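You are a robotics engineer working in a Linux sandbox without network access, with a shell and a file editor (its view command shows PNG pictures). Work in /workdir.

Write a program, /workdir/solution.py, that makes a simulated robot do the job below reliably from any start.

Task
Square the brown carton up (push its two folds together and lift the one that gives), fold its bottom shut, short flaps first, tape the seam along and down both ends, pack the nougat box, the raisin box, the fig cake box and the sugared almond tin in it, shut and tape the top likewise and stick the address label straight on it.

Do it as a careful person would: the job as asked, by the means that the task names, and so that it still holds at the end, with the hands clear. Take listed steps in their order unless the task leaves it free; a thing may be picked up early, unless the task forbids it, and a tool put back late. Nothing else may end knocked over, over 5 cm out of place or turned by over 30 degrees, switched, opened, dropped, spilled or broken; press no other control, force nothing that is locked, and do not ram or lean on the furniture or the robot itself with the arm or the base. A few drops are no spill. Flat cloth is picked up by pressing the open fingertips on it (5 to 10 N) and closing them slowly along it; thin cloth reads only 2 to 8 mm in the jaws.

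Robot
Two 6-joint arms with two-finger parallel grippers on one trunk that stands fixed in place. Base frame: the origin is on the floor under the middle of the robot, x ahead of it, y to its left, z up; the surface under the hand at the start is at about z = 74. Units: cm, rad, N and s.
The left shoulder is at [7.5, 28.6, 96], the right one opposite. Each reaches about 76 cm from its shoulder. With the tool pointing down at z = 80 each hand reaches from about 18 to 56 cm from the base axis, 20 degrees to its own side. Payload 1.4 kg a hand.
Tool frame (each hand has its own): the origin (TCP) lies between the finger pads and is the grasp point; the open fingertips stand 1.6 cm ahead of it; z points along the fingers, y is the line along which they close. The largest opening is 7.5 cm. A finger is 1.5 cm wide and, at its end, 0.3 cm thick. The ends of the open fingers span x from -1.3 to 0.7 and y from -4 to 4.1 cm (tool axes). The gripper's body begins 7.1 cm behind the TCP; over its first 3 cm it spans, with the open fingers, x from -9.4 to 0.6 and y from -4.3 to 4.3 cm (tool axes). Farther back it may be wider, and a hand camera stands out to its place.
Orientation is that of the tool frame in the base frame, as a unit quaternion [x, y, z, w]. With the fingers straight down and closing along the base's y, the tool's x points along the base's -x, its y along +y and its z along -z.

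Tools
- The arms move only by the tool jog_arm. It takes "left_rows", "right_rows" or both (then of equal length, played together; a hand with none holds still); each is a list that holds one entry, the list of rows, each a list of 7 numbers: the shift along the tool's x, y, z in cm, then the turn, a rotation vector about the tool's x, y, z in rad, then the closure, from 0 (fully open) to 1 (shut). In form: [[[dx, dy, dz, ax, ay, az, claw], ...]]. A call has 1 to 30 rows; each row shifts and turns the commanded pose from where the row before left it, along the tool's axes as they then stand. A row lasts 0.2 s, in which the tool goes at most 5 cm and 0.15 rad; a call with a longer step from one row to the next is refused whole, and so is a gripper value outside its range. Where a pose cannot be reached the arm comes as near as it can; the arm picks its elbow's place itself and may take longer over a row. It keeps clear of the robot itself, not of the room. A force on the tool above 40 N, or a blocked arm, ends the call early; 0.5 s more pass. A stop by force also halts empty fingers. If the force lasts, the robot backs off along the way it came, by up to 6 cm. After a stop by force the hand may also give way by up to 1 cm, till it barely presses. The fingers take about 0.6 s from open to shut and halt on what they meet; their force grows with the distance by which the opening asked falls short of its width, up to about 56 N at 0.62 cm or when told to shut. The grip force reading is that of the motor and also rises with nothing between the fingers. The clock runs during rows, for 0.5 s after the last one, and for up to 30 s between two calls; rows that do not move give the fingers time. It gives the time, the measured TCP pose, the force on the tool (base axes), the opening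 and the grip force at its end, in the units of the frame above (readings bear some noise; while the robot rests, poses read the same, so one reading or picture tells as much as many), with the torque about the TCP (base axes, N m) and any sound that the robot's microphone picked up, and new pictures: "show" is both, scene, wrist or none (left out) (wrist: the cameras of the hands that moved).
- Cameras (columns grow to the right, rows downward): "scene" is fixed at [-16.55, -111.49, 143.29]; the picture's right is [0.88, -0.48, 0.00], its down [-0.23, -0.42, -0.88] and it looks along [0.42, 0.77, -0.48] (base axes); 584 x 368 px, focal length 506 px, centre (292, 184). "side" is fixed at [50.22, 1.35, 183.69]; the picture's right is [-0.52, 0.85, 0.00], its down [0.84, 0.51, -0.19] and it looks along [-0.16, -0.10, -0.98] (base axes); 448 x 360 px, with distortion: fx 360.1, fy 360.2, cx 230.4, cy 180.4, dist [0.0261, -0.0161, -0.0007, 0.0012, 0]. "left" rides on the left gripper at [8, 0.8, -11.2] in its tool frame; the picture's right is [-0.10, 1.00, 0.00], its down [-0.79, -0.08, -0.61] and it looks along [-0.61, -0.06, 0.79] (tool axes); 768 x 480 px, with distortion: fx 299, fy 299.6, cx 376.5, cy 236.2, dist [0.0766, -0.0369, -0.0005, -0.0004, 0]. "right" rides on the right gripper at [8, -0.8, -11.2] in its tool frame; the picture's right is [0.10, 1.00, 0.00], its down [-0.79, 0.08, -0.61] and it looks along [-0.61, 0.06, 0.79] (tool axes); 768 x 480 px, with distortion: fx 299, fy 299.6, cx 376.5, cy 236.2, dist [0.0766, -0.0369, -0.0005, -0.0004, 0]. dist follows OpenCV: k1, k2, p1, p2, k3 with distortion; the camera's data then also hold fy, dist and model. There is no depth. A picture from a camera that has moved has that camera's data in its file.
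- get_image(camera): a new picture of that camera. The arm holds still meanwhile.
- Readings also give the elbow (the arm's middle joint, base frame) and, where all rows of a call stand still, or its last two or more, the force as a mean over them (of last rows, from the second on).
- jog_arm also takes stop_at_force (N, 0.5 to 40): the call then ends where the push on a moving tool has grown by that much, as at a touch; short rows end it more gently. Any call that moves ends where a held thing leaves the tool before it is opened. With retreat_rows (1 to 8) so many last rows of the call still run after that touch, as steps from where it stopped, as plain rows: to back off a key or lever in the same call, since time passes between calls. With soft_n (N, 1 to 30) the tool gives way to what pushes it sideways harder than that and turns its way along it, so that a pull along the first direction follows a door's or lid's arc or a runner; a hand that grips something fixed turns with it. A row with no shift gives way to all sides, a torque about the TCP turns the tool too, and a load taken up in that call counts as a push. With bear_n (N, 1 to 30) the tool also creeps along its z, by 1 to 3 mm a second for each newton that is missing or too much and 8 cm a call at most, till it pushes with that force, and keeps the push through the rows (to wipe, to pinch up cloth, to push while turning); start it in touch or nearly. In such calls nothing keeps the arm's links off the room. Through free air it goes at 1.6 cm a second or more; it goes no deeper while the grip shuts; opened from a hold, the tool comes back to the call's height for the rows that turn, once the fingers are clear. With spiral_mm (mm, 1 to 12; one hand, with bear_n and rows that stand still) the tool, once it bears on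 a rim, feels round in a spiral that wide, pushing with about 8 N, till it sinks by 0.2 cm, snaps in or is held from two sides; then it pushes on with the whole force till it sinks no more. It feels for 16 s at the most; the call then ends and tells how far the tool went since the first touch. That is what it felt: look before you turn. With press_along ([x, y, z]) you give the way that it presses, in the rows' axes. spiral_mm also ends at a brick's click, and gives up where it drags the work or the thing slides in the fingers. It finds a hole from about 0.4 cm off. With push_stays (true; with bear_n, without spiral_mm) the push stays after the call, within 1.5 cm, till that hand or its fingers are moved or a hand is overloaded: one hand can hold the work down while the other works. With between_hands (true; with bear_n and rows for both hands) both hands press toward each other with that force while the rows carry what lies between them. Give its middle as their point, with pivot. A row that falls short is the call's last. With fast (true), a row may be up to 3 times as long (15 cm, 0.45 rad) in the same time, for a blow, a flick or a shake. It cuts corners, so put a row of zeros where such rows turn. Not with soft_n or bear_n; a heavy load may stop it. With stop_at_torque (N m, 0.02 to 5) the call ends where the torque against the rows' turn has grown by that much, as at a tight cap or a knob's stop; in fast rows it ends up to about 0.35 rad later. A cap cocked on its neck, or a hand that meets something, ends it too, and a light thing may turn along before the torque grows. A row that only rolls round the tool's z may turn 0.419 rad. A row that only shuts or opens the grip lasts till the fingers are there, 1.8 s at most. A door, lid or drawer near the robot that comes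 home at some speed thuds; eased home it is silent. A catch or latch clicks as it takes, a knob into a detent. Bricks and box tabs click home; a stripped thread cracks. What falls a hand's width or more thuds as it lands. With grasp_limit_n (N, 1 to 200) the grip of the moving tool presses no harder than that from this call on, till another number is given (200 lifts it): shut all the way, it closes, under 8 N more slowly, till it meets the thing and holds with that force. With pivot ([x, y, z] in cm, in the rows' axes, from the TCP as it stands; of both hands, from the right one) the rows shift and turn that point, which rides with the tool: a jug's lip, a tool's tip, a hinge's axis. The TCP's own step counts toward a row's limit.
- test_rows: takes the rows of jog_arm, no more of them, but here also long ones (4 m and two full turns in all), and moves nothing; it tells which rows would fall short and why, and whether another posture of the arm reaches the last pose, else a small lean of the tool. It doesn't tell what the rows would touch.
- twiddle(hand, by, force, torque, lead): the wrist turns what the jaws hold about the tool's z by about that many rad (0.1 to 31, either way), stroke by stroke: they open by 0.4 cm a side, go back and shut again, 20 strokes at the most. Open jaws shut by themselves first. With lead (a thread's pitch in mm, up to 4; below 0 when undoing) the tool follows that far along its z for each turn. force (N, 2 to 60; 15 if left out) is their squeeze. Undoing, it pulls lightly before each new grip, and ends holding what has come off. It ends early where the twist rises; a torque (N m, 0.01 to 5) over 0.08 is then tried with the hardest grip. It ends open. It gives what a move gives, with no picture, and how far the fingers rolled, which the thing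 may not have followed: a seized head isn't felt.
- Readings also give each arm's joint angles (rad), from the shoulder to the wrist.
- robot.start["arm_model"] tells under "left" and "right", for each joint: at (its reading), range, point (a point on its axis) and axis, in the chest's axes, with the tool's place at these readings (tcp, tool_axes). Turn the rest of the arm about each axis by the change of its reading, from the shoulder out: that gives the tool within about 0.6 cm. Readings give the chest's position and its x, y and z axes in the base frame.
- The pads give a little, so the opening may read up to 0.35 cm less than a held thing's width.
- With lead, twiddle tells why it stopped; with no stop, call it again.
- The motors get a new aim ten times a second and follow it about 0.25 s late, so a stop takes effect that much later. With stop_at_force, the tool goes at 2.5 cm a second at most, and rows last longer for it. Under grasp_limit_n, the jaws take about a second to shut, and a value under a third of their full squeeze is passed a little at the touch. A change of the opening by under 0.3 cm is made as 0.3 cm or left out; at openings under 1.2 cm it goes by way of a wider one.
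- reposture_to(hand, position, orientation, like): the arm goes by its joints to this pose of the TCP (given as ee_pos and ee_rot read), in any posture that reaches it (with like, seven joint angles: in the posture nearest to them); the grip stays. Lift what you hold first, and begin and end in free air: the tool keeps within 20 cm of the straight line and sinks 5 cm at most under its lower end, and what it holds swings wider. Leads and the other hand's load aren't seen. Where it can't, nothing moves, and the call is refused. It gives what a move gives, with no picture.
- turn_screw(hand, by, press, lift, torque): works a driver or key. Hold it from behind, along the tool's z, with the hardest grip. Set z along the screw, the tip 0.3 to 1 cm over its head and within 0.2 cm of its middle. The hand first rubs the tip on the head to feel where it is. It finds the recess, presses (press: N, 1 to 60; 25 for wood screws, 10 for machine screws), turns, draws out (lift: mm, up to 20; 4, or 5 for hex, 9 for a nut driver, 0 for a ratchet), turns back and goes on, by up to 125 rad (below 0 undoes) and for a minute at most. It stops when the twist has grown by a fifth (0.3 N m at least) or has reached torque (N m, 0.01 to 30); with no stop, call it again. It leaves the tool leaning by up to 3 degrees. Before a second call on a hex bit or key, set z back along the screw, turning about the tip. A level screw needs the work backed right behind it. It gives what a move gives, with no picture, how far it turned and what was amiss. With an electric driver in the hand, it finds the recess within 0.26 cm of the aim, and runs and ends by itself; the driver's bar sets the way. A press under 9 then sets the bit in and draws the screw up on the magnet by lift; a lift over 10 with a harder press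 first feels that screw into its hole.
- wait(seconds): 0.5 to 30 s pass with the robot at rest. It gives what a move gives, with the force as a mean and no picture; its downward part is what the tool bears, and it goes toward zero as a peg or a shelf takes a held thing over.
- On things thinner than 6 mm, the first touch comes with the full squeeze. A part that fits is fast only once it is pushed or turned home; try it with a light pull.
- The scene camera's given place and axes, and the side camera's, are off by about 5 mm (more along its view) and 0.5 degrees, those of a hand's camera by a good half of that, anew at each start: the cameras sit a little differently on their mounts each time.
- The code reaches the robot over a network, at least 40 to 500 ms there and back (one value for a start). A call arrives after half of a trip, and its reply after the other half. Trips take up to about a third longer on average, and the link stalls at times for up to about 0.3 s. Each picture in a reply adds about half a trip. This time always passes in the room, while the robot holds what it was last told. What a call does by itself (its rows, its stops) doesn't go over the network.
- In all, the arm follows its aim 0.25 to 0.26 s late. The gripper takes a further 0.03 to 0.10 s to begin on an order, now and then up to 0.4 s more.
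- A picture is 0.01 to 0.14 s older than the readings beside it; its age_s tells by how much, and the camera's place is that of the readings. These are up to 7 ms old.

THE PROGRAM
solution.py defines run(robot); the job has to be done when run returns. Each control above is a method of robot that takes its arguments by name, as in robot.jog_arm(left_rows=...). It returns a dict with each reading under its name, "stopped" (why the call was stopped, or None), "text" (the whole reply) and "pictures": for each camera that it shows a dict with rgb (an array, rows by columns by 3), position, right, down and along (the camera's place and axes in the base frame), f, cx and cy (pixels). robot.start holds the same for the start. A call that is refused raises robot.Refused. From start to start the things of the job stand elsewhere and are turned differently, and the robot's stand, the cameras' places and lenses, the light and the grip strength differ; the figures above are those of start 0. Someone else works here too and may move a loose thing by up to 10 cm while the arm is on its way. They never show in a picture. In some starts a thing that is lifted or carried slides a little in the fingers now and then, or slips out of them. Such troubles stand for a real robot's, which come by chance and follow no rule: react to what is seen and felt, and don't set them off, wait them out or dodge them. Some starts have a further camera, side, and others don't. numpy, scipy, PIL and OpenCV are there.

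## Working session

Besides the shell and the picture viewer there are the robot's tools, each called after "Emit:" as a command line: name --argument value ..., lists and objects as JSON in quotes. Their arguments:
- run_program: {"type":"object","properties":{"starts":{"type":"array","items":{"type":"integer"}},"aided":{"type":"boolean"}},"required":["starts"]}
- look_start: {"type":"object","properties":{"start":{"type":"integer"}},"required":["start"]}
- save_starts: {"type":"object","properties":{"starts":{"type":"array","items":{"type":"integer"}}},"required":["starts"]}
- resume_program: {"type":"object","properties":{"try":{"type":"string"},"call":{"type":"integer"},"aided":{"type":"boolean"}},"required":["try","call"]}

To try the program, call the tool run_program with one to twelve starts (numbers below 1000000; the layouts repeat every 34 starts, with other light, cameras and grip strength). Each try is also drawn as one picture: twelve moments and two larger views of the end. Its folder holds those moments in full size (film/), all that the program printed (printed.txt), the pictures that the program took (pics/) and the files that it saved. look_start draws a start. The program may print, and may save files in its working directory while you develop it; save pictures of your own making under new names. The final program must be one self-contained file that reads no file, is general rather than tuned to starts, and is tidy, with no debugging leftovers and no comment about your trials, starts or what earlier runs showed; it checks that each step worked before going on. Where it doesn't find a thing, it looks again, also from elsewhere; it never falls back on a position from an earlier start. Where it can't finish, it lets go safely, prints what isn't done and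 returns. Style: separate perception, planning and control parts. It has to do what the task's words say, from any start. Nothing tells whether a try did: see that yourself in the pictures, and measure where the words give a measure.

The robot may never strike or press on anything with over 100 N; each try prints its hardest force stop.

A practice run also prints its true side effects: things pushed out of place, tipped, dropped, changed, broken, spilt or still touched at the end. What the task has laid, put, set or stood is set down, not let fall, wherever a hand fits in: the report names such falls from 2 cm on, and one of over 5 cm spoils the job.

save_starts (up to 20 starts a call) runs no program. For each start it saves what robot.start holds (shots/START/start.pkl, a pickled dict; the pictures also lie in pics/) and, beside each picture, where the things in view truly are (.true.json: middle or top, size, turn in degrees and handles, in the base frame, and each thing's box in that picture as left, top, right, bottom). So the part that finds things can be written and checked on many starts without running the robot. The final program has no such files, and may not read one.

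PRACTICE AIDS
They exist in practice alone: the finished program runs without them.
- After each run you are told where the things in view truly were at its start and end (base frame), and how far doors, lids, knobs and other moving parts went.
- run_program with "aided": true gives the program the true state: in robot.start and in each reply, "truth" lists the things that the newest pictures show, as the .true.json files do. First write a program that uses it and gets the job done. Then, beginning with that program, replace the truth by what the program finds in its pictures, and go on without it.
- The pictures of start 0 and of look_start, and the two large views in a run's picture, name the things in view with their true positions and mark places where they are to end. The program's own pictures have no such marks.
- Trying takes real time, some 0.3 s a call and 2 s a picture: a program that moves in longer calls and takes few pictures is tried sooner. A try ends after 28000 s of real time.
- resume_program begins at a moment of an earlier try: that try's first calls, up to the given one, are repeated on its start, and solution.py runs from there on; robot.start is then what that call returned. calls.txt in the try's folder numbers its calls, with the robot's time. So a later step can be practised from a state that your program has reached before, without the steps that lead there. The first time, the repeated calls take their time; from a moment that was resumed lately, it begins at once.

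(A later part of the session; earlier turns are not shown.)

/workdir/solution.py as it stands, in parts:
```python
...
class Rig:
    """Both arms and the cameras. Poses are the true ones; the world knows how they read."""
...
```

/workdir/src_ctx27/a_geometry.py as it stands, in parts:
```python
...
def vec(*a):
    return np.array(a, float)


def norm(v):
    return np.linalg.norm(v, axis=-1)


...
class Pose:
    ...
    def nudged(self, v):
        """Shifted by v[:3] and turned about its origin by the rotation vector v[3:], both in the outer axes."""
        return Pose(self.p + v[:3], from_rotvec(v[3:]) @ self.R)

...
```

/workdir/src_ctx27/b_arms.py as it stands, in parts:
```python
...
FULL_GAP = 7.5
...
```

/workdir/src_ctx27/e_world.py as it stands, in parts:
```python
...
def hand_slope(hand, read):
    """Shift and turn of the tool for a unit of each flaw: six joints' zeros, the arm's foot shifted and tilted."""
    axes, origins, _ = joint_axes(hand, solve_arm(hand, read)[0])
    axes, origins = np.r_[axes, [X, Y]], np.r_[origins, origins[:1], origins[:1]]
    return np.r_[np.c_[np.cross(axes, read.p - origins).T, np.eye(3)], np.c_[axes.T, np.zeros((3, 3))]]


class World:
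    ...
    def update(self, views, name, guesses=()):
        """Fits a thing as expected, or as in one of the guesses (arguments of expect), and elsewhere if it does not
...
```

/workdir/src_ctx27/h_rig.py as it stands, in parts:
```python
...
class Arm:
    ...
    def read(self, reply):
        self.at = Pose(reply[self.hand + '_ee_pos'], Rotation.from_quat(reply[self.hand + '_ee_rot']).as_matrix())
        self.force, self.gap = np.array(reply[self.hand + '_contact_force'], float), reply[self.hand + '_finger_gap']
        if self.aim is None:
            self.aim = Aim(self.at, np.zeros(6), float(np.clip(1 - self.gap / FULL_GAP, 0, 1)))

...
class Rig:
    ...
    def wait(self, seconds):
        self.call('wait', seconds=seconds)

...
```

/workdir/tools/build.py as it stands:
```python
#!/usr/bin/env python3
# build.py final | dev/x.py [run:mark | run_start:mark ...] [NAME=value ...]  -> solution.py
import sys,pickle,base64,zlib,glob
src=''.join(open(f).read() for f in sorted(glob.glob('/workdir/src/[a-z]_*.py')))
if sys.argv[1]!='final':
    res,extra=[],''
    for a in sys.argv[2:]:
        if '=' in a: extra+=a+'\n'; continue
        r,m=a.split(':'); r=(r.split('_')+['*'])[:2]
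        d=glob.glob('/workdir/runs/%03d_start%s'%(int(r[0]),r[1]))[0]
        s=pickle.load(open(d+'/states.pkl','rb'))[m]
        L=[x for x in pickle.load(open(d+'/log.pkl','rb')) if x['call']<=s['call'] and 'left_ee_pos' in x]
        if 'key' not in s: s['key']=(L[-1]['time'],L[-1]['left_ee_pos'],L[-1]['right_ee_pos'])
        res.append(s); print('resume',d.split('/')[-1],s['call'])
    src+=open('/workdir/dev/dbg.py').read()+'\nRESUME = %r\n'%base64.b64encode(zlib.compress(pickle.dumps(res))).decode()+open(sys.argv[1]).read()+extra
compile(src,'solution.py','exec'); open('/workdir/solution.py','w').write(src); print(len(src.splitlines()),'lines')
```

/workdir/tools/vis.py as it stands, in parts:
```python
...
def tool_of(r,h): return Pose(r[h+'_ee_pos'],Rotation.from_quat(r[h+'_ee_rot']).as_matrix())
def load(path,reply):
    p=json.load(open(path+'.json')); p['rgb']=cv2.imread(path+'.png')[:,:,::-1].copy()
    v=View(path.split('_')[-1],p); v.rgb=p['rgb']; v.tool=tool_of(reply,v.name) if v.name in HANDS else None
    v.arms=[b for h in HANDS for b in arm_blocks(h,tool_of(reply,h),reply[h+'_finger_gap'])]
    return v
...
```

View /tmp/inside.png

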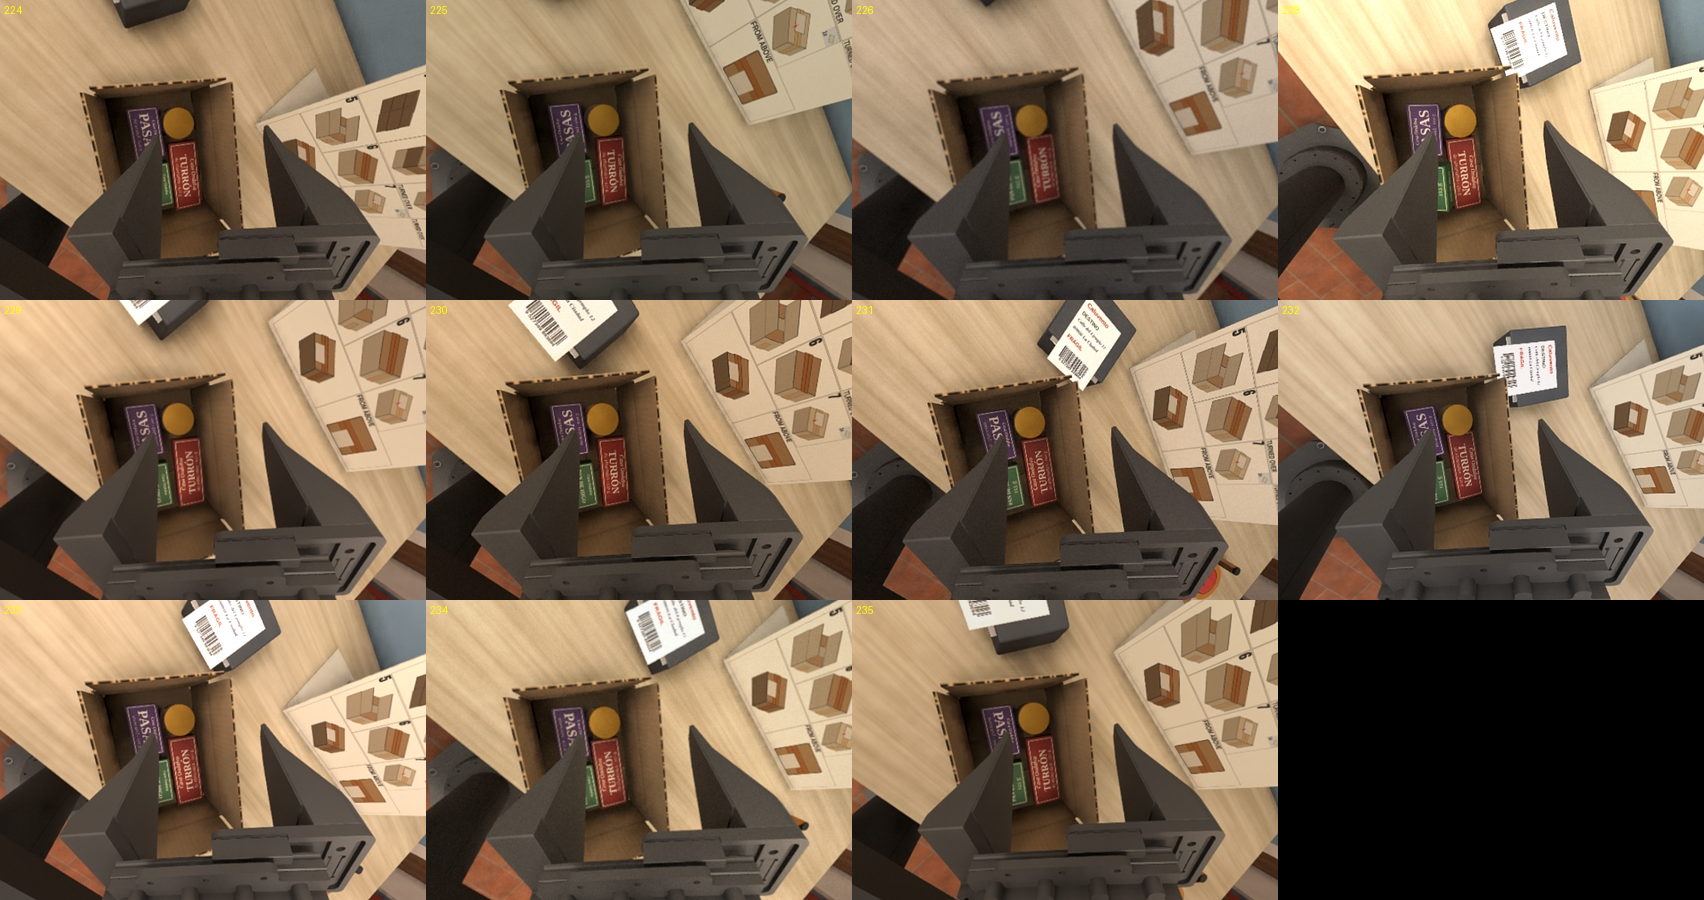

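```bash
cd /workdir && cat dev/dbg.py | head -120; sed -n 1,50p tools/calls.py
```

```text
# ---- development only
import json, pickle, time, base64, zlib, re, sys, traceback
np.set_printoptions(precision=1, suppress=True, linewidth=200)
NOW = [0]
LOG, TRUTH, STATES, CALLS, T0 = [], {}, {}, [0], time.time()
TRACE = open('trace.txt', 'w')
def tidy(s): return re.sub(r'(?<=\d)\.(?=[ \]])', '', re.sub(r'\[ +', '[', re.sub(' +', ' ', s)))
def say(*a, loud=False):
    s = tidy('#%d ' % CALLS[0] + ' '.join('%.2f' % v if isinstance(v, float) else str(v) for v in a))
    TRACE.write(s + '\n'); TRACE.flush()
    if loud: print(s)
def _truths(reply):
    for t in reply.get('truth') or []:
        TRUTH[t['name'].replace('brown carton ', '').replace('brown carton', 'front wall')] = dict(t, call=CALLS[0])
def _where():
    f, o = sys._getframe(2), []
    while f and len(o) < 3:
        if not isinstance(f.f_locals.get('self'), Rig) and f.f_code.co_name[0] not in '<_': o.append('%s:%d' % (f.f_code.co_name, f.f_lineno))
        f = f.f_back
    return ' '.join(o)
_call = Rig.call
def _dcall(self, name, **args):
    r = _call(self, name, **args); CALLS[0] += 1; _truths(r); NOW[0] = r.get('time', NOW[0])
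    LOG.append(dict({k: v for k, v in r.items() if k not in ('pictures', 'text')}, call=CALLS[0], name=name, args=args, where=_where(), real=time.time() - T0,
                    err={h: a.error for h, a in self.arms.items()}, flaws={h: self.world.belief[h].copy() for h in HANDS}))
    for k, v in r.items():
        if 'out of reach' in k: say('!!', k[:5], str(v)[:110], _where(), loud=True)
    if r.get('stopped'): say('!!', r['stopped'][:110], _where(), loud=True)
    if r.get('heard'): say('heard', r['heard'])
    for c, p in (r.get('pictures') or {}).items():
        cv2.imwrite('c%03d_%s.png' % (CALLS[0], c), p['rgb'][:, :, ::-1])
        json.dump({k: np.asarray(v).tolist() for k, v in p.items() if k != 'rgb'}, open('c%03d_%s.json' % (CALLS[0], c), 'w'))
    return r
Rig.call = _dcall
_jog = Rig.jog
def _djog(self, *a):
    try: _jog(self, *a)
    finally: LOG[-1]['err'] = {h: a.error for h, a in self.arms.items()}
Rig.jog = _djog
_init = Rig.__init__
def _dinit(self, robot, world):
    if robot.start['time'] < 0.5: return _init(self, robot, world)
    self.robot, self.world, self.heard, self.arms = robot, world, '', {hand: Arm(hand) for hand in HANDS}
Rig.__init__ = _dinit
def true_state():
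    """middle pose (z toward the top), shear, top flaps, bottom flaps of the newest truth; None if too few parts"""
    T = {k: v for k, v in TRUTH.items() if v['call'] >= CALLS[0] - 3}
    th = next((T[k]['now'] for k in ('left wall', 'right wall') if k in T), None)
    if th is None: return None
    cs = cos_sin; d = vec(-cs(th)[0], cs(th)[1], 0); n = vec(cs(th)[1], cs(th)[0], 0); a, b = [], []
    for w, (c, out) in {'front': (vec(0, -7.5, 0), -Y), 'back': (vec(0, -7.5, 0) + 15 * d, Y), 'left': (vec(11, -7.5, 0) + 7.5 * d, n), 'right': (vec(-11, -7.5, 0) + 7.5 * d, -n)}.items():
        if w + ' wall' in T: a.append(c); b.append(T[w + ' wall']['centre'])
        for end, sg in (('bottom', -1), ('top', 1)):
            t = T.get('%s %s flap' % (w, end))
            if t: co, si = cs(t['now']); a.append(c + Z * sg * ((4.8 if w in ('front', 'back') else 4.4) + 3.75 * co) - out * 3.75 * si); b.append(t['centre'])
    if len(a) < 4: return None
    a, b = np.array(a), np.array(b, float); R = Rotation.align_vectors(b - b.mean(0), a - a.mean(0))[0].as_matrix(); K = Pose(b.mean(0) - R @ a.mean(0), R)
    fl = lambda end: np.array([T.get('%s %s flap' % (w, end), {}).get('now', np.nan) for w in ('left', 'back', 'right', 'front')])
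    return K @ Pose((-7.5 * cs(th)[0], -7.5 + 7.5 * cs(th)[1], 0)), 90 - th, fl('top'), fl('bottom')
def true_text(name='carton'):
    if name != 'carton':
        t = TRUTH.get({'gun': 'red tape gun', 'feeder': 'address label', 'label': 'address label'}.get(name, name))
        return '' if not t or t['call'] < CALLS[0] - 14 else 'TRUE %s y%s t%s' % (np.array(t['centre']), t.get('yaw'), t.get('tilt'))
    st = true_state()
    if not st: return ''
    M, sh, top, bot = st; up = M.R[2, 2]
    if abs(up) > 0.9: return 'TRUE %s yaw %.0f sh %.0f up%s low%s' % (M.p, M.yaw, sh * np.sign(up), *[f.round() for f in ((top, bot) if up > 0 else (bot[[0, 3, 2, 1]], top[[0, 3, 2, 1]]))])
    return 'TRUE %s z-axis %.0f/%.0f sh %.0f T%s B%s' % (M.p, heading(M.R[:, 2]), math.degrees(math.asin(up)), sh, top.round(), bot.round())
#FLAT
def _flat(v):
    if isinstance(v, partial): return ('PARTIAL', _flat(v.func), _flat(list(v.args)), _flat(v.keywords))
    if callable(v) and hasattr(v, '__qualname__'): return ('NAME', v.__qualname__)
    if type(v).__name__ in globals() and hasattr(v, '__dict__'): return ('OBJ', type(v).__name__, _flat({k: x for k, x in vars(v).items() if k not in ('robot', 'rig', 'world', 'eyes', 'last', 'skills')}))
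    if isinstance(v, dict): return {k: _flat(x) for k, x in v.items()}
    if isinstance(v, list): return [_flat(x) for x in v]
    if v is BOX or v is DRUM: return ('NAME', 'BOX' if v is BOX else 'DRUM')
    if isinstance(v, tuple): return ('TUPLE', [_flat(x) for x in v])
    return v
def _unflat(v):
    if isinstance(v, tuple) and v and isinstance(v[0], str):
        if v[0] == 'PARTIAL' and v[1] == ('NAME', 'goods_blocks'): return GOODS[v[2][0]]
        if v[0] == 'PARTIAL': return partial(_unflat(v[1]), *_unflat(v[2]), **_unflat(v[3]))
        if v[0] == 'NAME': return eval(v[1], globals())
        if v[0] == 'TUPLE': return tuple(_unflat(v[1]))
        if v[0] == 'OBJ': o = object.__new__(globals()[v[1]]); vars(o).update(_unflat(v[2])); return o
    if isinstance(v, dict): return {k: _unflat(x) for k, x in v.items()}
    if isinstance(v, list): return [_unflat(x) for x in v]
    return v
#FLAT
def _parts(job): return (job.world, job.rig, *job.skills)
def mark(job, name):
    STATES[name] = dict(call=CALLS[0], name=name, parts=[_flat(o)[2] for o in _parts(job)], truth=dict(TRUTH),
                        key=(NOW[0], job.rig.arms['left'].at.p, job.rig.arms['right'].at.p))
    pickle.dump(STATES, open('states.pkl', 'wb')); pickle.dump(LOG, open('log.pkl', 'wb'))
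    say('== mark', name, 'sim %.0f real %.0f' % (next((r['time'] for r in LOG[::-1] if 'time' in r), 0), time.time() - T0))
def restore(job):
    st = job.rig.robot.start
    if st['time'] < 0.5: return None
    s = min(pickle.loads(zlib.decompress(base64.b64decode(RESUME))), key=lambda s: abs(s['key'][0] - st['time']) + norm(np.array(s['key'][1]) - st['left_ee_pos']) + norm(np.array(s['key'][2]) - st['right_ee_pos']))
    for o, part in zip(_parts(job), s['parts']): vars(o).update(_unflat(part))
    for skill in job.skills: skill.schedule = job.skills[0].schedule
    job.rig.take(job.rig.robot.start); CALLS[0] = s['call']; NOW[0] = st['time']; TRUTH.update(s['truth'])
    return s['name']
_find, _update = World.find, World.update
def _dfind(self, views, name, *a, **k):
    t = time.time(); ok = _find(self, views, name, *a, **k)
    say('find', name, self.belief[name] if ok else 'NONE', true_text(name), '%.0fs' % (time.time() - t)); return ok
def _dupdate(self, views, name, guesses=()):
    t = time.time(); before = self.belief[name].copy()
    pickle.dump(_flat([self, name, list(guesses), [(v.name, getattr(v, 'tool', None), v.arms, v.cast, v.call) for v in views]]), open('fit%03d.pkl' % CALLS[0], 'wb'))
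    fit = _update(self, views, name, guesses)
    say('see', name, ''.join(v.name[0] for v in views), before, '->', *((self.belief[name], '%.0f %.2f' % fit.support(name)) if fit else ('NONE',)), true_text(name),
        *['%s %s %.0f %.2f' % (n, self.belief[n] * (1, 1, 1, 57, 57, 57), *fit.support(n)) for n in self.held if fit and n in fit.numbers], '%.0fs' % (time.time() - t))
    return fit
World.find, World.update = _dfind, _dupdate
_view = Rig.view
def _dview(self, *a):
    v = _view(self, *a); v.call = CALLS[0]; return v
# calls.py run a b [hand]: the log between two calls
exec(open('/workdir/tools/vis.py').read())
d=rundir(*sys.argv[1].split('_')); L=log_of(d); hs=[h for h in HANDS if len(sys.argv)<5 or h[0] in sys.argv[4]]
np.set_printoptions(precision=1)
for r in L:
    if int(sys.argv[2])<=r['call']<=int(sys.argv[3]) and r['name']!='get_image':
        o=[]
        for h in hs:
            if h+'_rows' in r['args'] or len(hs)==1:
                t=tool_of(r,h); t=t.nudged(hand_slope(h,t)@r['flaws'][h])
                o.append('%s tip%s e%s F%s g%.1f'%(h[0],t@TIP-Z*74,r['err'][h],np.round(r[h+'_contact_force']).astype(int),r[h+'_finger_gap']))
        print(r['call'],' '.join(w for w in r['where'].split()[:2]),' '.join(o).replace('[ ','[').replace('  ',' ').replace('. ',' '),r.get('heard') or '')
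```

```bash
cd /workdir
(cat dev/x_job.py; cat <<'E'
Rig.__init__ = _init
restore = lambda job: None
E
) > dev/x_fresh.py; python3 tools/build.py dev/x_fresh.py STOP=1 PATIENCE=1; sed -n 110,124p runs/126_start227/calls.txt; grep -n "^class Job" -A70 src/k_job.py
```

```text
3134 lines
110 201.3 s jog_arm
111 202.4 s jog_arm
112 204.6 s jog_arm
113 204.7 s get_image
114 204.9 s get_image
115 205.1 s get_image
116 205.3 s get_image
117 210.2 s jog_arm
118 215.0 s jog_arm
119 219.6 s jog_arm
120 219.7 s get_image
121 219.9 s get_image
122 220.1 s get_image
123 220.3 s get_image
124 221.5 s jog_arm
6:class Job:
7-    def __init__(self, robot):
8-        self.world = World()
9-        self.rig = Rig(robot, self.world)
10-        self.eyes = Eyes(self.rig, self.world)
11-        self.erecting, self.closing, self.filling, self.taping, self.sticking = self.skills = [
12-            skill(self.rig, self.eyes) for skill in (Erecting, Closing, Filling, Taping, Sticking)]
13-
14-    def prepare(self):
15-        self.eyes.survey()
16-        schedule = Schedule(self.world)
17-        for skill in self.skills:
18-            skill.schedule = schedule
19-
20-    def steps(self):
21-        """What is to be done, in words and as calls."""
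22-        erecting, closing, filling, taping, sticking = self.skills
23-        step = lambda words, action, *arguments: (words, partial(action.__self__.insist, action, *arguments))
24-        shutting = lambda end, hinge: [
25-            step(f'crease one short {end} flap', closing.crease, hinge, 2),
26-            step(f'crease the other short {end} flap', closing.crease, hinge, 0),
27-            step(f'fold the short {end} flaps', closing.fold_shorts, hinge),
28-            step(f'bend one long {end} flap in', closing.tuck, hinge),
29-            step(f'bend the other long {end} flap in', closing.turn_and_bend, hinge),
30-            step(f'fold the long {end} flaps', closing.fold_longs, hinge),
31-            step(f'tape the {end}', taping.tape, hinge),
32-            step('put the tape gun back', taping.put_back, hinge)]
33-        return [('find the things', self.prepare), ('clear the work area', filling.clear),
34-                step('square the carton up', erecting.square), step('stand it bottom up', erecting.upend),
35-                *shutting('bottom', BOTTOM_UP),
36-                step('lay it on its end', erecting.topple), step('stand it top up', erecting.right),
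37-                *(step(f'pack the {name}', filling.pack, name) for name in Packing.SLOTS),
38-                *shutting('top', TOP_UP),
39-                step('take the label', sticking.peel), ('stick the label on', sticking.stick),
40-                step('clear the hands', sticking.withdraw)]
41-
42-    def let_go(self):
43-        """Sets down what the hands carry, and takes them out of the way."""
44-        self.taping.back_off()
45-        actions = [partial(self.filling.park, name) if name in GOODS else self.taping.put_back for name in self.world.held]
46-        for action in actions + [partial(self.eyes.rest, hand) for hand in HANDS]:
47-            with contextlib.suppress(Trouble):
48-                action()
49-
50-
51-def run(robot):
52-    job = Job(robot)
53-    steps = job.steps()
54-    for done, (_, action) in enumerate(steps):
55-        try:
56-            action()
57-        except Trouble as trouble:
58-            job.let_go()
59-            print(f'Stopped: {trouble}. Not done: ' + '; '.join(words for words, _ in steps[done:-1]) + '.')
60-            return
61-    print('Done.')
```

Emit:
resume_program --try "126_start227" --call 155 --aided true

```text
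start 227: the program crashed; ended at 265 s after 0 calls; force stops 0; side effects: none; picture: runs/127_start227/film.png
truly, at the start (base frame, cm): brown carton middle [53.8, -28.9, 74.2], turned -104.0 degrees; nougat box middle [54.0, 15.5, 75.2], turned -61.0 degrees; brown carton inside top [49.7, -27.9, 81.8], turned -104.0 degrees; raisin box middle [42.2, -0.5, 75.8], turned -93.0 degrees; fig cake box middle [32.5, -3.1, 75.5], turned 179.0 degrees; sugared almond tin middle [46.4, -10.0, 76.9], turned -80.0 degrees; address label middle [59.8, -3.6, 81.5], turned -68.0 degrees; brown carton front bottom flap middle [45.4, -26.9, 74.2], turned to 0.0 degrees (shut 90.0, open 0.0); brown carton left bottom flap middle [46.6, -23.5, 74.8], turned to 0.0 degrees (shut 90.0, open 0.0); brown carton back bottom flap middle [41.9, -41.4, 75.1], turned to 0.0 degrees (shut 90.0, open 0.0); brown carton right bottom flap middle [41.4, -44.9, 74.4], turned to -0.0 degrees (shut 90.0, open 0.0); brown carton left wall middle [54.6, -25.5, 74.8], turned to 2.0 degrees (shut 90.0, open 0.0); brown carton back wall middle [50.2, -43.5, 75.1], turned to 178.0 degrees (shut 90.0, open 0.0); brown carton left top flap middle [62.6, -27.5, 74.8], turned to 0.0 degrees (shut 90.0, open 0.0); brown carton front top flap middle [62.2, -31.0, 74.2], turned to 0.0 degrees (shut 90.0, open 0.0); brown carton back top flap middle [58.6, -45.5, 75.1], turned to 0.0 degrees (shut 90.0, open 0.0)
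truly, at the end (base frame, cm): brown carton middle [52.7, -30.4, 74.2], turned -126.0 degrees; nougat box middle [54.0, 15.5, 75.2], turned -61.0 degrees; brown carton inside top [49.2, -28.0, 81.9], turned -126.0 degrees; raisin box middle [31.1, 21.9, 75.8], turned 0.0 degrees; fig cake box middle [30.3, 30.8, 75.5], turned -180.0 degrees; sugared almond tin middle [38.8, 29.8, 76.9], turned -35.0 degrees; address label middle [59.8, -3.6, 81.5], turned -68.0 degrees; brown carton back bottom flap middle [36.9, -37.5, 75.1], turned to 0.0 degrees (shut 90.0, open 0.0); brown carton right bottom flap middle [35.2, -40.6, 74.4], turned to -0.0 degrees (shut 90.0, open 0.0); brown carton back wall middle [43.9, -42.6, 75.1], turned to 178.0 degrees (shut 90.0, open 0.0); brown carton right wall middle [41.8, -45.5, 74.4], turned to 2.0 degrees (shut 90.0, open 0.0); brown carton front bottom flap middle [45.6, -25.4, 74.2], turned to -0.0 degrees (shut 90.0, open 0.0); brown carton back top flap middle [50.9, -47.6, 75.1], turned to 0.5 degrees (shut 90.0, open 0.0); brown carton left bottom flap middle [48.0, -22.7, 74.8], turned to 0.4 degrees (shut 90.0, open 0.0); brown carton left wall middle [54.7, -27.6, 74.8], turned to 2.0 degrees (shut 90.0, open 0.0); brown carton front top flap middle [59.7, -35.4, 74.2], turned to 0.0 degrees (shut 90.0, open 0.0)
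truly, parts that move: brown carton front bottom flap turns from 90 (shut) to 0 (open) degrees: 0 at the start, 0 to 0 on the way, -0 at the end; brown carton left bottom flap turns from 90 (shut) to 0 (open) degrees: 0 at the start, 0 to 0.4 on the way, 0.4 at the end; brown carton back bottom flap turns from 90 (shut) to 0 (open) degrees: 0 at the start, 0 to 0 on the way, 0 at the end; brown carton right bottom flap turns from 90 (shut) to 0 (open) degrees: -0 at the start, -0 to -0 on the way, -0 at the end; brown carton left wall turns from 90 (shut) to 0 (open) degrees: 2 at the start, 2 to 2 on the way, 2 at the end; brown carton back wall turns from 90 (shut) to 0 (open) degrees: 178 at the start, 178 to 178 on the way, 178 at the end; brown carton left top flap turns from 90 (shut) to 0 (open) degrees: 0 at the start, 0 to 0 on the way, 0 at the end; brown carton front top flap turns from 90 (shut) to 0 (open) degrees: 0 at the start, 0 to 0 on the way, 0 at the end
Traceback (most recent call last):
  File "solution.py", line 3106, in run
    job = Job(robot); _truths(robot.start)
  File "solution.py", line 2910, in __init__
    self.rig = Rig(robot, self.world)
               ~~~^^^^^^^^^^^^^^^^^^^
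  File "solution.py", line 1956, in __init__
    self.mounts = {hand: View(hand, pictures[hand]).pose.inv() @ self.arms[hand].at for hand in HANDS}
                                    ~~~~~~~~^^^^^^
KeyError: 'left'
```

```bash
cd /workdir && cmp final_126.bak runs/126_start224/solution.py && grep -n "^class Rig" -A45 src/h_rig.py | cut -c1-170
```

```text
69:class Rig:
70-    """Both arms and the cameras. Poses are the true ones; the world knows how they read."""
71-
72-    def __init__(self, robot, world):
73-        self.robot, self.world, self.heard = robot, world, ''
74-        self.arms = {hand: Arm(hand) for hand in HANDS}
75-        self.take(robot.start)
76-        pictures = robot.start['pictures']
77-        self.fixed_cameras = [name for name in pictures if name not in HANDS]
78-        self.mounts = {hand: View(hand, pictures[hand]).pose.inv() @ self.arms[hand].at for hand in HANDS}
79-
80-    def take(self, reply):
81-        if 'left_ee_pos' in reply:
82-            for arm in self.arms.values():
83-                arm.read(reply)
84-        self.heard += str(reply.get('heard') or '')
85-        return reply
86-
87-    def call(self, name, **arguments):
88-        try:
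89-            return self.take(getattr(self.robot, name)(**arguments))
90-        except self.robot.Refused as refusal:
91-            raise Trouble(f'the robot refused a call ({refusal})') from None
92-
93-    def wait(self, seconds):
94-        self.call('wait', seconds=seconds)
95-
96-    def view(self, name, picture=None):
97-        """A new picture of that camera, or a given one, made ready for fitting."""
98-        view = View(name, picture or self.call('get_image', camera=name)['pictures'][name])
99-        view.arms = [block for hand in HANDS for block in arm_blocks(hand, self.at(hand), self.arms[hand].gap)]
100-        if name in HANDS:
101-            view.tool = view.pose @ self.mounts[name]
102-            seen_from = view.tool @ self.at(name).inv()
103-            view.arms = [block.moved(seen_from) for block in view.arms]
104-        self.world.balance(view)
105-        return view
106-
107-    def at(self, hand):
108-        return self.world.tool(hand, self.arms[hand].at)
109-
110-    def goal(self, hand):
111-        return self.world.tool(hand, self.arms[hand].aim.pose)
112-
113-    def gap(self, hand):
114-        return self.arms[hand].gap
```

```bash
cd /workdir && cat >> dev/x_fresh.py <<'E'
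_run = run
def run(robot):
    pics = {}
    for c in ('scene', 'side', 'left', 'right'):
        r = robot.get_image(camera=c); pics.update(r['pictures'])
    base = robot.wait(seconds=0.5)
    robot.start.update(base); robot.start['pictures'] = pics
    _run(robot)
E
python3 tools/build.py dev/x_fresh.py STOP=3 PATIENCE=2
```

```text
3142 lines
```

Emit:
resume_program --try "126_start227" --call 155 --aided true

```text
start 227: the program ran to its end; ended at 475 s after 130 calls; force stops 0; side effects: pc carton left bottom is still touched; picture: runs/128_start227/film.png
truly, at the start (base frame, cm): brown carton middle [53.8, -28.9, 74.2], turned -104.0 degrees; nougat box middle [54.0, 15.5, 75.2], turned -61.0 degrees; brown carton inside top [49.7, -27.9, 81.8], turned -104.0 degrees; raisin box middle [42.2, -0.5, 75.8], turned -93.0 degrees; fig cake box middle [32.5, -3.1, 75.5], turned 179.0 degrees; sugared almond tin middle [46.4, -10.0, 76.9], turned -80.0 degrees; address label middle [59.8, -3.6, 81.5], turned -68.0 degrees; brown carton front bottom flap middle [45.4, -26.9, 74.2], turned to 0.0 degrees (shut 90.0, open 0.0); brown carton left bottom flap middle [46.6, -23.5, 74.8], turned to 0.0 degrees (shut 90.0, open 0.0); brown carton back bottom flap middle [41.9, -41.4, 75.1], turned to 0.0 degrees (shut 90.0, open 0.0); brown carton right bottom flap middle [41.4, -44.9, 74.4], turned to -0.0 degrees (shut 90.0, open 0.0); brown carton left wall middle [54.6, -25.5, 74.8], turned to 2.0 degrees (shut 90.0, open 0.0); brown carton back wall middle [50.2, -43.5, 75.1], turned to 178.0 degrees (shut 90.0, open 0.0); brown carton left top flap middle [62.6, -27.5, 74.8], turned to 0.0 degrees (shut 90.0, open 0.0); brown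 carton front top flap middle [62.2, -31.0, 74.2], turned to 0.0 degrees (shut 90.0, open 0.0); brown carton back top flap middle [58.6, -45.5, 75.1], turned to 0.0 degrees (shut 90.0, open 0.0)
truly, at the end (base frame, cm): nougat box middle [54.0, 15.5, 75.2], turned -61.0 degrees; brown carton inside top [49.2, -27.9, 81.9], turned -126.0 degrees; raisin box middle [31.1, 21.9, 75.8], turned 0.0 degrees; fig cake box middle [30.3, 30.8, 75.5], turned -180.0 degrees; sugared almond tin middle [38.8, 29.8, 76.9], turned -35.0 degrees; address label middle [59.8, -3.6, 81.5], turned -68.0 degrees; brown carton left bottom flap middle [47.9, -22.7, 74.8], turned to 0.4 degrees (shut 90.0, open 0.0); brown carton right bottom flap middle [35.1, -40.6, 74.4], turned to -0.0 degrees (shut 90.0, open 0.0); brown carton front bottom flap middle [45.6, -25.3, 74.2], turned to -0.0 degrees (shut 90.0, open 0.0); brown carton back bottom flap middle [36.9, -37.5, 75.1], turned to 0.0 degrees (shut 90.0, open 0.0); brown carton left wall middle [54.6, -27.5, 74.8], turned to 2.0 degrees (shut 90.0, open 0.0); brown carton right wall middle [41.8, -45.4, 74.4], turned to 2.0 degrees (shut 90.0, open 0.0); brown carton back wall middle [43.9, -42.5, 75.1], turned to 178.0 degrees (shut 90.0, open 0.0); brown carton right top flap middle [48.6, -50.2, 74.4], turned to -0.1 degrees (shut 90.0, open 0.0); brown carton left top flap middle [61.4, -32.3, 74.8], turned to 0.0 degrees (shut 90.0, open 0.0); label feeder middle [62.2, -2.7, 77.7], turned -68.0 degrees
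truly, parts that move: brown carton front bottom flap turns from 90 (shut) to 0 (open) degrees: 0 at the start, 0 to 0 on the way, -0 at the end; brown carton left bottom flap turns from 90 (shut) to 0 (open) degrees: 0 at the start, 0 to 0.4 on the way, 0.4 at the end; brown carton back bottom flap turns from 90 (shut) to 0 (open) degrees: 0 at the start, 0 to 0 on the way, 0 at the end; brown carton right bottom flap turns from 90 (shut) to 0 (open) degrees: -0 at the start, -0 to -0 on the way, -0 at the end; brown carton left wall turns from 90 (shut) to 0 (open) degrees: 2 at the start, 2 to 2 on the way, 2 at the end; brown carton back wall turns from 90 (shut) to 0 (open) degrees: 178 at the start, 178 to 178 on the way, 178 at the end; brown carton left top flap turns from 90 (shut) to 0 (open) degrees: 0 at the start, 0 to 0 on the way, 0 at the end; brown carton front top flap turns from 90 (shut) to 0 (open) degrees: 0 at the start, 0 to 0 on the way, 0 at the end
#48 TROUBLE the finger has missed the rim pin_rim:2388 crack:2396 square:2368 TRUE [48.3 -36.5 74.6] z-axis -36/-0 sh 88 T[0 nan -0 nan] B[0 0 -0 -0]
#87 TROUBLE the finger has missed the rim pin_rim:2388 crack:2396 square:2368 TRUE [48.2 -36.4 74.7] z-axis -36/0 sh 88 T[0 0 -0 nan] B[0 0 -0 -0]
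#125 TROUBLE the finger has missed the rim pin_rim:2388 crack:2396 square:2368 TRUE [48.2 -36.4 74.6] z-axis -36/-0 sh 88 T[0 nan -0 nan] B[0 0 -0 -0]
#125 END 2 square the carton up SystemError('out of patience') run:3125 insist:2253 _dback:3102
```

```bash
cd /workdir && cp final_126.bak solution.py && d=$(ls -d runs/128_*) && cut -c1-200 $d/trace.txt | tail -40
```

```text
#0 == mark 0 sim 0 real 4
#0 >> find the things
#0 find carton [48.1 -36.8 -35.8] TRUE [48.3 -36.5 74.6] z-axis -36/0 sh 88 T[nan 0 nan 0] B[0 0 -0 -0] 2s
#0 find table [24.7 34.8 -0.1] 0s
#0 find poster [72.6 -21.5 -0.1] 2s
#22 find gun [63 -61.7 0.9] 2s
#22 find feeder [59.6 -3.7 22.5] TRUE [59.8 -3.6 81.5] y-68.0 t0 1s
#22 find nougat box [54.4 15.1 -61 ] TRUE [54 15.5 75.2] y-61.0 t0 1s
#22 find fig cake box [30.2 30.9 0.3] TRUE [30.3 30.8 75.5] y-180.0 t0 1s
#22 find raisin box [31.1 21.9 -0.4] TRUE [31.1 21.9 75.8] y0.0 t0 1s
#22 find sugared almond tin [38.9 30 -0 ] TRUE [38.8 29.8 76.9] y-35.0 t0 0s
#22 == mark 1 sim 303 real 71
#22 >> clear the work area
#22 == mark 2 sim 303 real 71
#22 >> square the carton up
#28 see carton lrss [48 -36.8 -35.8] -> [48 -36.7 -35.9] 136 0.84 TRUE [48.3 -36.5 74.7] z-axis -36/0 sh 88 T[0 0 -0 nan] B[0 0 -0 -0] 0s
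#48 TROUBLE the finger has missed the rim pin_rim:2388 crack:2396 square:2368 TRUE [48.3 -36.5 74.6] z-axis -36/-0 sh 88 T[0 nan -0 nan] B[0 0 -0 -0]
#48 RETRY after None
#60 see carton lrss [48 -36.7 -35.9] -> [48 -36.7 -35.6] 173 0.84 TRUE [48.3 -36.4 74.6] z-axis -36/0 sh 88 T[0 0 -0 0] B[0 0 -0 -0] 0s
#66 see carton lrss [48 -36.7 -35.6] -> [48 -36.7 -35.6] 137 0.84 TRUE [48.2 -36.4 74.7] z-axis -35/0 sh 88 T[nan 0 -0 nan] B[0 0 -0 -0] 0s
#87 TROUBLE the finger has missed the rim pin_rim:2388 crack:2396 square:2368 TRUE [48.2 -36.4 74.7] z-axis -36/0 sh 88 T[0 0 -0 nan] B[0 0 -0 -0]
#87 RETRY after None
#99 see carton lrss [48 -36.7 -35.6] -> [47.9 -36.7 -35.5] 175 0.85 TRUE [48.2 -36.4 74.6] z-axis -35/-0 sh 88 T[nan 0 -0 0] B[0 0 -0 -0] 0s
#105 see carton lrss [47.9 -36.7 -35.5] -> [47.9 -36.7 -35.6] 137 0.85 TRUE [48.2 -36.4 74.7] z-axis -35/0 sh 88 T[nan 0 -0 nan] B[0 0 -0 -0] 0s
#125 TROUBLE the finger has missed the rim pin_rim:2388 crack:2396 square:2368 TRUE [48.2 -36.4 74.6] z-axis -36/-0 sh 88 T[0 nan -0 nan] B[0 0 -0 -0]
#125 RETRY after None
#125 END 2 square the carton up SystemError('out of patience') run:3125 insist:2253 _dback:3102
#125 == mark end sim 475 real 202
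```

```bash
cd /workdir && python3 tools/calls.py 128_227 29 48 l; python3 tools/calls.py 128_227 67 87 l;  python3 tools/calls.py 128_227 106 125 l
```

```text
29 approach:2314 crack:2394 l tip[46.9 -16.3  5.5] e[0.9 0.1 0.1] F[0 0 0] g7.5 
30 approach:2314 crack:2394 l tip[47.7 -16.6  6.3] e[0.1 0.5 -0.8] F[-1 0 -2] g7.5 
31 approach:2314 crack:2394 l tip[48.1 -16.3  6.4] e[-0.3 0.1 -0.8] F[-1 1 1] g7.5 
32 crack:2395 square:2368 l tip[47.7 -16.1  3.7] e[0.1 -0.1 0.4] F[-1 1 0] g7.5 
33 press:2379 pin_rim:2382 l tip[47.7 -16.2  3.1] e[0.1 0.1 -0.2] F[-7 7 14] g7.4 
34 pin_rim:2383 crack:2396 l tip[47.8 -16.3  3.8] e[0.3 -0.1 0.6] F[0 0 -2] g7.5 
35 pin_rim:2384 crack:2396 l tip[48.1 -16.4  4.6] e[-0.1 0.1 -0.2] F[-1 0 -1] g7.5 
36 pin_rim:2384 crack:2396 l tip[48.1 -16.4  4.6] e[-0.1 0.1 -0.2] F[0 0 1] g7.5 
37 pin_rim:2384 crack:2396 l tip[48.2 -16.5  4.8] e[-0.2 0.2 -0.6] F[0 1 1] g7.5 
38 pin_rim:2384 crack:2396 l tip[48 -16.5  5.8] e[0  0.1 -0.4] F[0 0 1] g7.5 
39 pin_rim:2384 crack:2396 l tip[48 -16.4  4.8] e[0.2 -0.1 0.5] F[-1 1 0] g7.5 
40 pin_rim:2384 crack:2396 l tip[48.3 -16.5  5.1] e[0.2 -0.1 0.2] F[-2 0 0] g7.5 
41 pin_rim:2384 crack:2396 l tip[48.6 -16.8  5.5] e[0.2 -0 -0.2] F[0 1 0] g7.5 
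42 pin_rim:2384 crack:2396 l tip[48.8 -17  5.4] e[0.2 0 -0.1] F[-2 1 1] g7.5 
43 pin_rim:2384 crack:2396 l tip[49.1 -17.2  5.3] e[0.1 -0 -0 ] F[-1 2 1] g7.5 
44 pin_rim:2384 crack:2396 l tip[49.4 -17.3  5.3] e[0.1 -0  0 ] F[-2 1 0] g7.5 
45 pin_rim:2384 crack:2396 l tip[49.6 -17.6  5.3] e[0.2 0 -0 ] F[0 1 0] g7.5 
46 pin_rim:2384 crack:2396 l tip[49.8 -17.8  5.3] e[0.2 0 -0 ] F[0 0 0] g7.5 
47 pin_rim:2384 crack:2396 l tip[50 -18  5.2] e[0.2 0 0.1] F[-2 2 0] g7.5 
48 press:2379 pin_rim:2386 l tip[50.1 -18.1  3.9] e[0.6 -0.2 0.7] F[-2 3 8] g7.4 
67 approach:2314 crack:2394 l tip[46.9 -16.3  5.6] e[0.8 0.2 -0 ] F[1 0 0] g7.5 
68 approach:2314 crack:2394 l tip[47.2 -16.3  5.8] e[0.4 0.2 -0.3] F[-1 1 0] g7.5 
69 approach:2314 crack:2394 l tip[47.8 -16.1  6.1] e[-0.2 0 -0.5] F[-2 1 1] g7.5 
70 crack:2395 square:2368 l tip[47.6 -15.9  3.7] e[0 -0.2 0.3] F[0 0 1] g7.5 
71 press:2379 pin_rim:2382 l tip[47.6 -16.1  3.1] e[-0  0 -0.1] F[-5 5 12] g7.4 
72 pin_rim:2383 crack:2396 l tip[47.8 -16.1  3.8] e[0.1 -0.1 0.5] F[-1 0 -1] g7.5 
73 pin_rim:2384 crack:2396 l tip[48 -16.5  4.8] e[-0.2 0.2 -0.5] F[0 0 -2] g7.5 
74 pin_rim:2384 crack:2396 l tip[48 -16.5  4.9] e[-0.2 0.2 -0.5] F[0 -1 0] g7.5 
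75 pin_rim:2384 crack:2396 l tip[48.1 -16.5  4.9] e[-0.3 0.3 -0.7] F[0 1 2] g7.5 
76 pin_rim:2384 crack:2396 l tip[48 -16.5  6.2] e[-0.2 0.2 -0.7] F[-1 1 1] g7.5 
77 pin_rim:2384 crack:2396 l tip[47.8 -16.3  4.6] e[0.3 -0.1 0.7] F[-1 2 1] g7.5 
78 pin_rim:2384 crack:2396 l tip[48.1 -16.6  4.9] e[0.2 -0  0.3] F[0 1 0] g7.5 
79 pin_rim:2384 crack:2396 l tip[48.5 -16.9  5.4] e[0.1 0.1 -0.1] F[-1 1 1] g7.5 
80 pin_rim:2384 crack:2396 l tip[48.6 -17.1  5.6] e[0.2 0.1 -0.3] F[0 1 1] g7.5 
81 pin_rim:2384 crack:2396 l tip[48.6 -17  5.1] e[0.3 0 0.1] F[0 0 1] g7.5 
82 pin_rim:2384 crack:2396 l tip[48.9 -17.2  5.4] e[0.2 0 -0.1] F[-2 1 1] g7.5 
83 pin_rim:2384 crack:2396 l tip[49.2 -17.4  5.4] e[0.2 0.1 -0.1] F[-1 1 1] g7.5 
84 pin_rim:2384 crack:2396 l tip[49.4 -17.6  5.3] e[0.2 0.1 -0 ] F[-2 1 0] g7.5 
85 pin_rim:2384 crack:2396 l tip[49.7 -17.7  5.3] e[0.2 0.1 -0 ] F[0 0 0] g7.5 
86 pin_rim:2384 crack:2396 l tip[49.9 -18  5.3] e[0.2 0.1 -0 ] F[-2 1 1] g7.5 
87 press:2379 pin_rim:2386 l tip[50 -18  3.8] e[0.6 -0.2 0.8] F[-2 2 6] g7.5 
106 approach:2314 crack:2394 l tip[46.8 -16.2  5.5] e[0.8 0.1 0.1] F[0 1 0] g7.5 
107 approach:2314 crack:2394 l tip[47.4 -16.6  6.2] e[0.1 0.5 -0.6] F[-1 1 0] g7.5 
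108 approach:2314 crack:2394 l tip[47.9 -16.2  5.9] e[-0.3 0.1 -0.3] F[0 -1 0] g7.5 
109 crack:2395 square:2368 l tip[47.6 -15.9  3.6] e[-0 -0.2 0.4] F[0 0 1] g7.5 
110 press:2379 pin_rim:2382 l tip[47.5 -16  3 ] e[0.1 -0.1 -0 ] F[-5 5 12] g7.4 
111 pin_rim:2383 crack:2396 l tip[47.6 -16  3.5] e[0.3 -0.3 0.9] F[0 0 0] g7.5 
112 pin_rim:2384 crack:2396 l tip[48.1 -16.5  5 ] e[-0.3 0.2 -0.6] F[0 0 -2] g7.5 
113 pin_rim:2384 crack:2396 l tip[48 -16.5  5 ] e[-0.2 0.2 -0.6] F[1 0 -1] g7.5 
114 pin_rim:2384 crack:2396 l tip[48.1 -16.6  5.2] e[-0.3 0.3 -1 ] F[0 0 0] g7.5 
115 pin_rim:2384 crack:2396 l tip[47.8 -16.5  6 ] e[-0  0.2 -0.4] F[0 1 1] g7.5 
116 pin_rim:2384 crack:2396 l tip[47.9 -16.4  5 ] e[0.2 -0  0.4] F[-2 1 -1] g7.5 
117 pin_rim:2384 crack:2396 l tip[48.2 -16.6  5.4] e[0.1 -0  0.1] F[-1 1 2] g7.5 
118 pin_rim:2384 crack:2396 l tip[48.4 -16.8  5.7] e[0.1 0 -0.3] F[0 1 0] g7.5 
119 pin_rim:2384 crack:2396 l tip[48.6 -17  5.6] e[0.2 0 -0.2] F[-1 2 1] g7.5 
120 pin_rim:2384 crack:2396 l tip[48.9 -17.2  5.4] e[0.2 0.1 0.1] F[-2 2 0] g7.5 
121 pin_rim:2384 crack:2396 l tip[49.1 -17.4  5.5] e[0.2 0.1 -0.1] F[-1 2 2] g7.5 
122 pin_rim:2384 crack:2396 l tip[49.4 -17.6  5.5] e[0.1 0.1 -0.1] F[-2 0 1] g7.5 
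123 pin_rim:2384 crack:2396 l tip[49.6 -17.8  5.4] e[0.2 0.1 0.1] F[-1 2 0] g7.5 
124 pin_rim:2384 crack:2396 l tip[49.9 -18  5.5] e[0.2 0.1 -0.1] F[-2 1 0] g7.5 
125 press:2379 pin_rim:2386 l tip[50 -18.1  3.8] e[0.6 -0.1 1 ] F[-2 0 7] g7.4 
```

```bash
cd /workdir && cat > /tmp/rims.py <<'E'
exec(open('/workdir/tools/vis.py').read())
import glob,pickle
np.set_printoptions(precision=2)
for d in sorted(glob.glob('/workdir/runs/12[458]_*')):
    try: L=pickle.load(open(d+'/log.pkl','rb'))
    except Exception as e: print(d,'no log'); continue
    P=[r for r in L if r['where'].startswith('press') and 'pin_rim' in r['where'] and 'left_ee_pos' in r]
    o=[]
    for a,b in zip(P[::2],P[1::2]):
        z=[]
        for r in (a,b):
            t=tool_of(r,'left'); t=t.nudged(hand_slope('left',t)@r['flaws']['left']); z.append(t@vec(-0.25,FULL_GAP/2,1.6))
        n=sum(1 for r in L if a['call']<r['call']<b['call'])
        o.append('h%.2f d%.1f n%d Fz%.0f/%.0f'%(z[1][2]-z[0][2],norm((z[1]-z[0])[:2]),n,a['left_contact_force'][2],b['left_contact_force'][2]))
    print(d[-12:],z[0].round(0) if P else '', ' | '.join(o))
E
python3 /tmp/rims.py
```

```text
124_start200 [42. -4. 74.] h0.26 d3.3 n18 Fz8/11
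124_start201 [41.  0. 74.] h0.29 d3.6 n17 Fz11/10 | h0.26 d3.6 n20 Fz8/11
124_start202  
124_start203 [39.  1. 74.] h0.21 d3.5 n17 Fz8/10
124_start204 [39. -4. 74.] h0.24 d3.7 n18 Fz6/8
124_start205 [41. -0. 74.] h0.65 d3.2 n17 Fz7/9 | h0.23 d3.4 n16 Fz10/9
124_start206 [ 44. -12.  74.] h0.25 d3.5 n21 Fz6/9
124_start207 [38.  0. 74.] h0.27 d3.7 n18 Fz9/10
124_start208 [38.  7. 74.] h0.29 d3.9 n18 Fz10/10
124_start209 [43. -2. 74.] h0.27 d3.3 n17 Fz6/10
124_start210 [38. -1. 74.] h0.23 d3.6 n18 Fz7/8
124_start211 [ 46. -11.  74.] h0.28 d3.6 n22 Fz6/9
125_start212 [40.  7. 74.] h0.28 d3.2 n17 Fz6/6
125_start213 [39.  4. 74.] h0.31 d4.1 n20 Fz11/10
125_start214 [38. -0. 74.] h0.22 d3.6 n18 Fz6/11
125_start215 [43. -1. 74.] h0.23 d3.5 n19 Fz5/9
125_start216 [40.  3. 74.] h0.28 d3.6 n22 Fz9/9
125_start217 [40.  4. 74.] h0.27 d3.7 n17 Fz8/10
125_start218 [44. -3. 74.] h0.26 d3.4 n19 Fz11/9
125_start219 [44. -4. 74.] h0.30 d3.6 n18 Fz8/10 | h0.31 d3.5 n22 Fz9/9 | h0.32 d3.6 n22 Fz8/10
125_start220 [ 42. -11.  74.] h0.21 d3.4 n19 Fz8/10
125_start221 [41. -1. 74.] h0.30 d3.5 n17 Fz9/10
125_start222 [43. -3. 74.] h0.23 d3.6 n19 Fz8/9
125_start223 [ 43. -11.  74.] h0.26 d3.3 n22 Fz8/10
128_start227 [ 46. -15.  74.] h0.82 d3.0 n14 Fz14/8 | h0.85 d2.9 n15 Fz12/6 | h0.87 d3.1 n14 Fz12/7
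```

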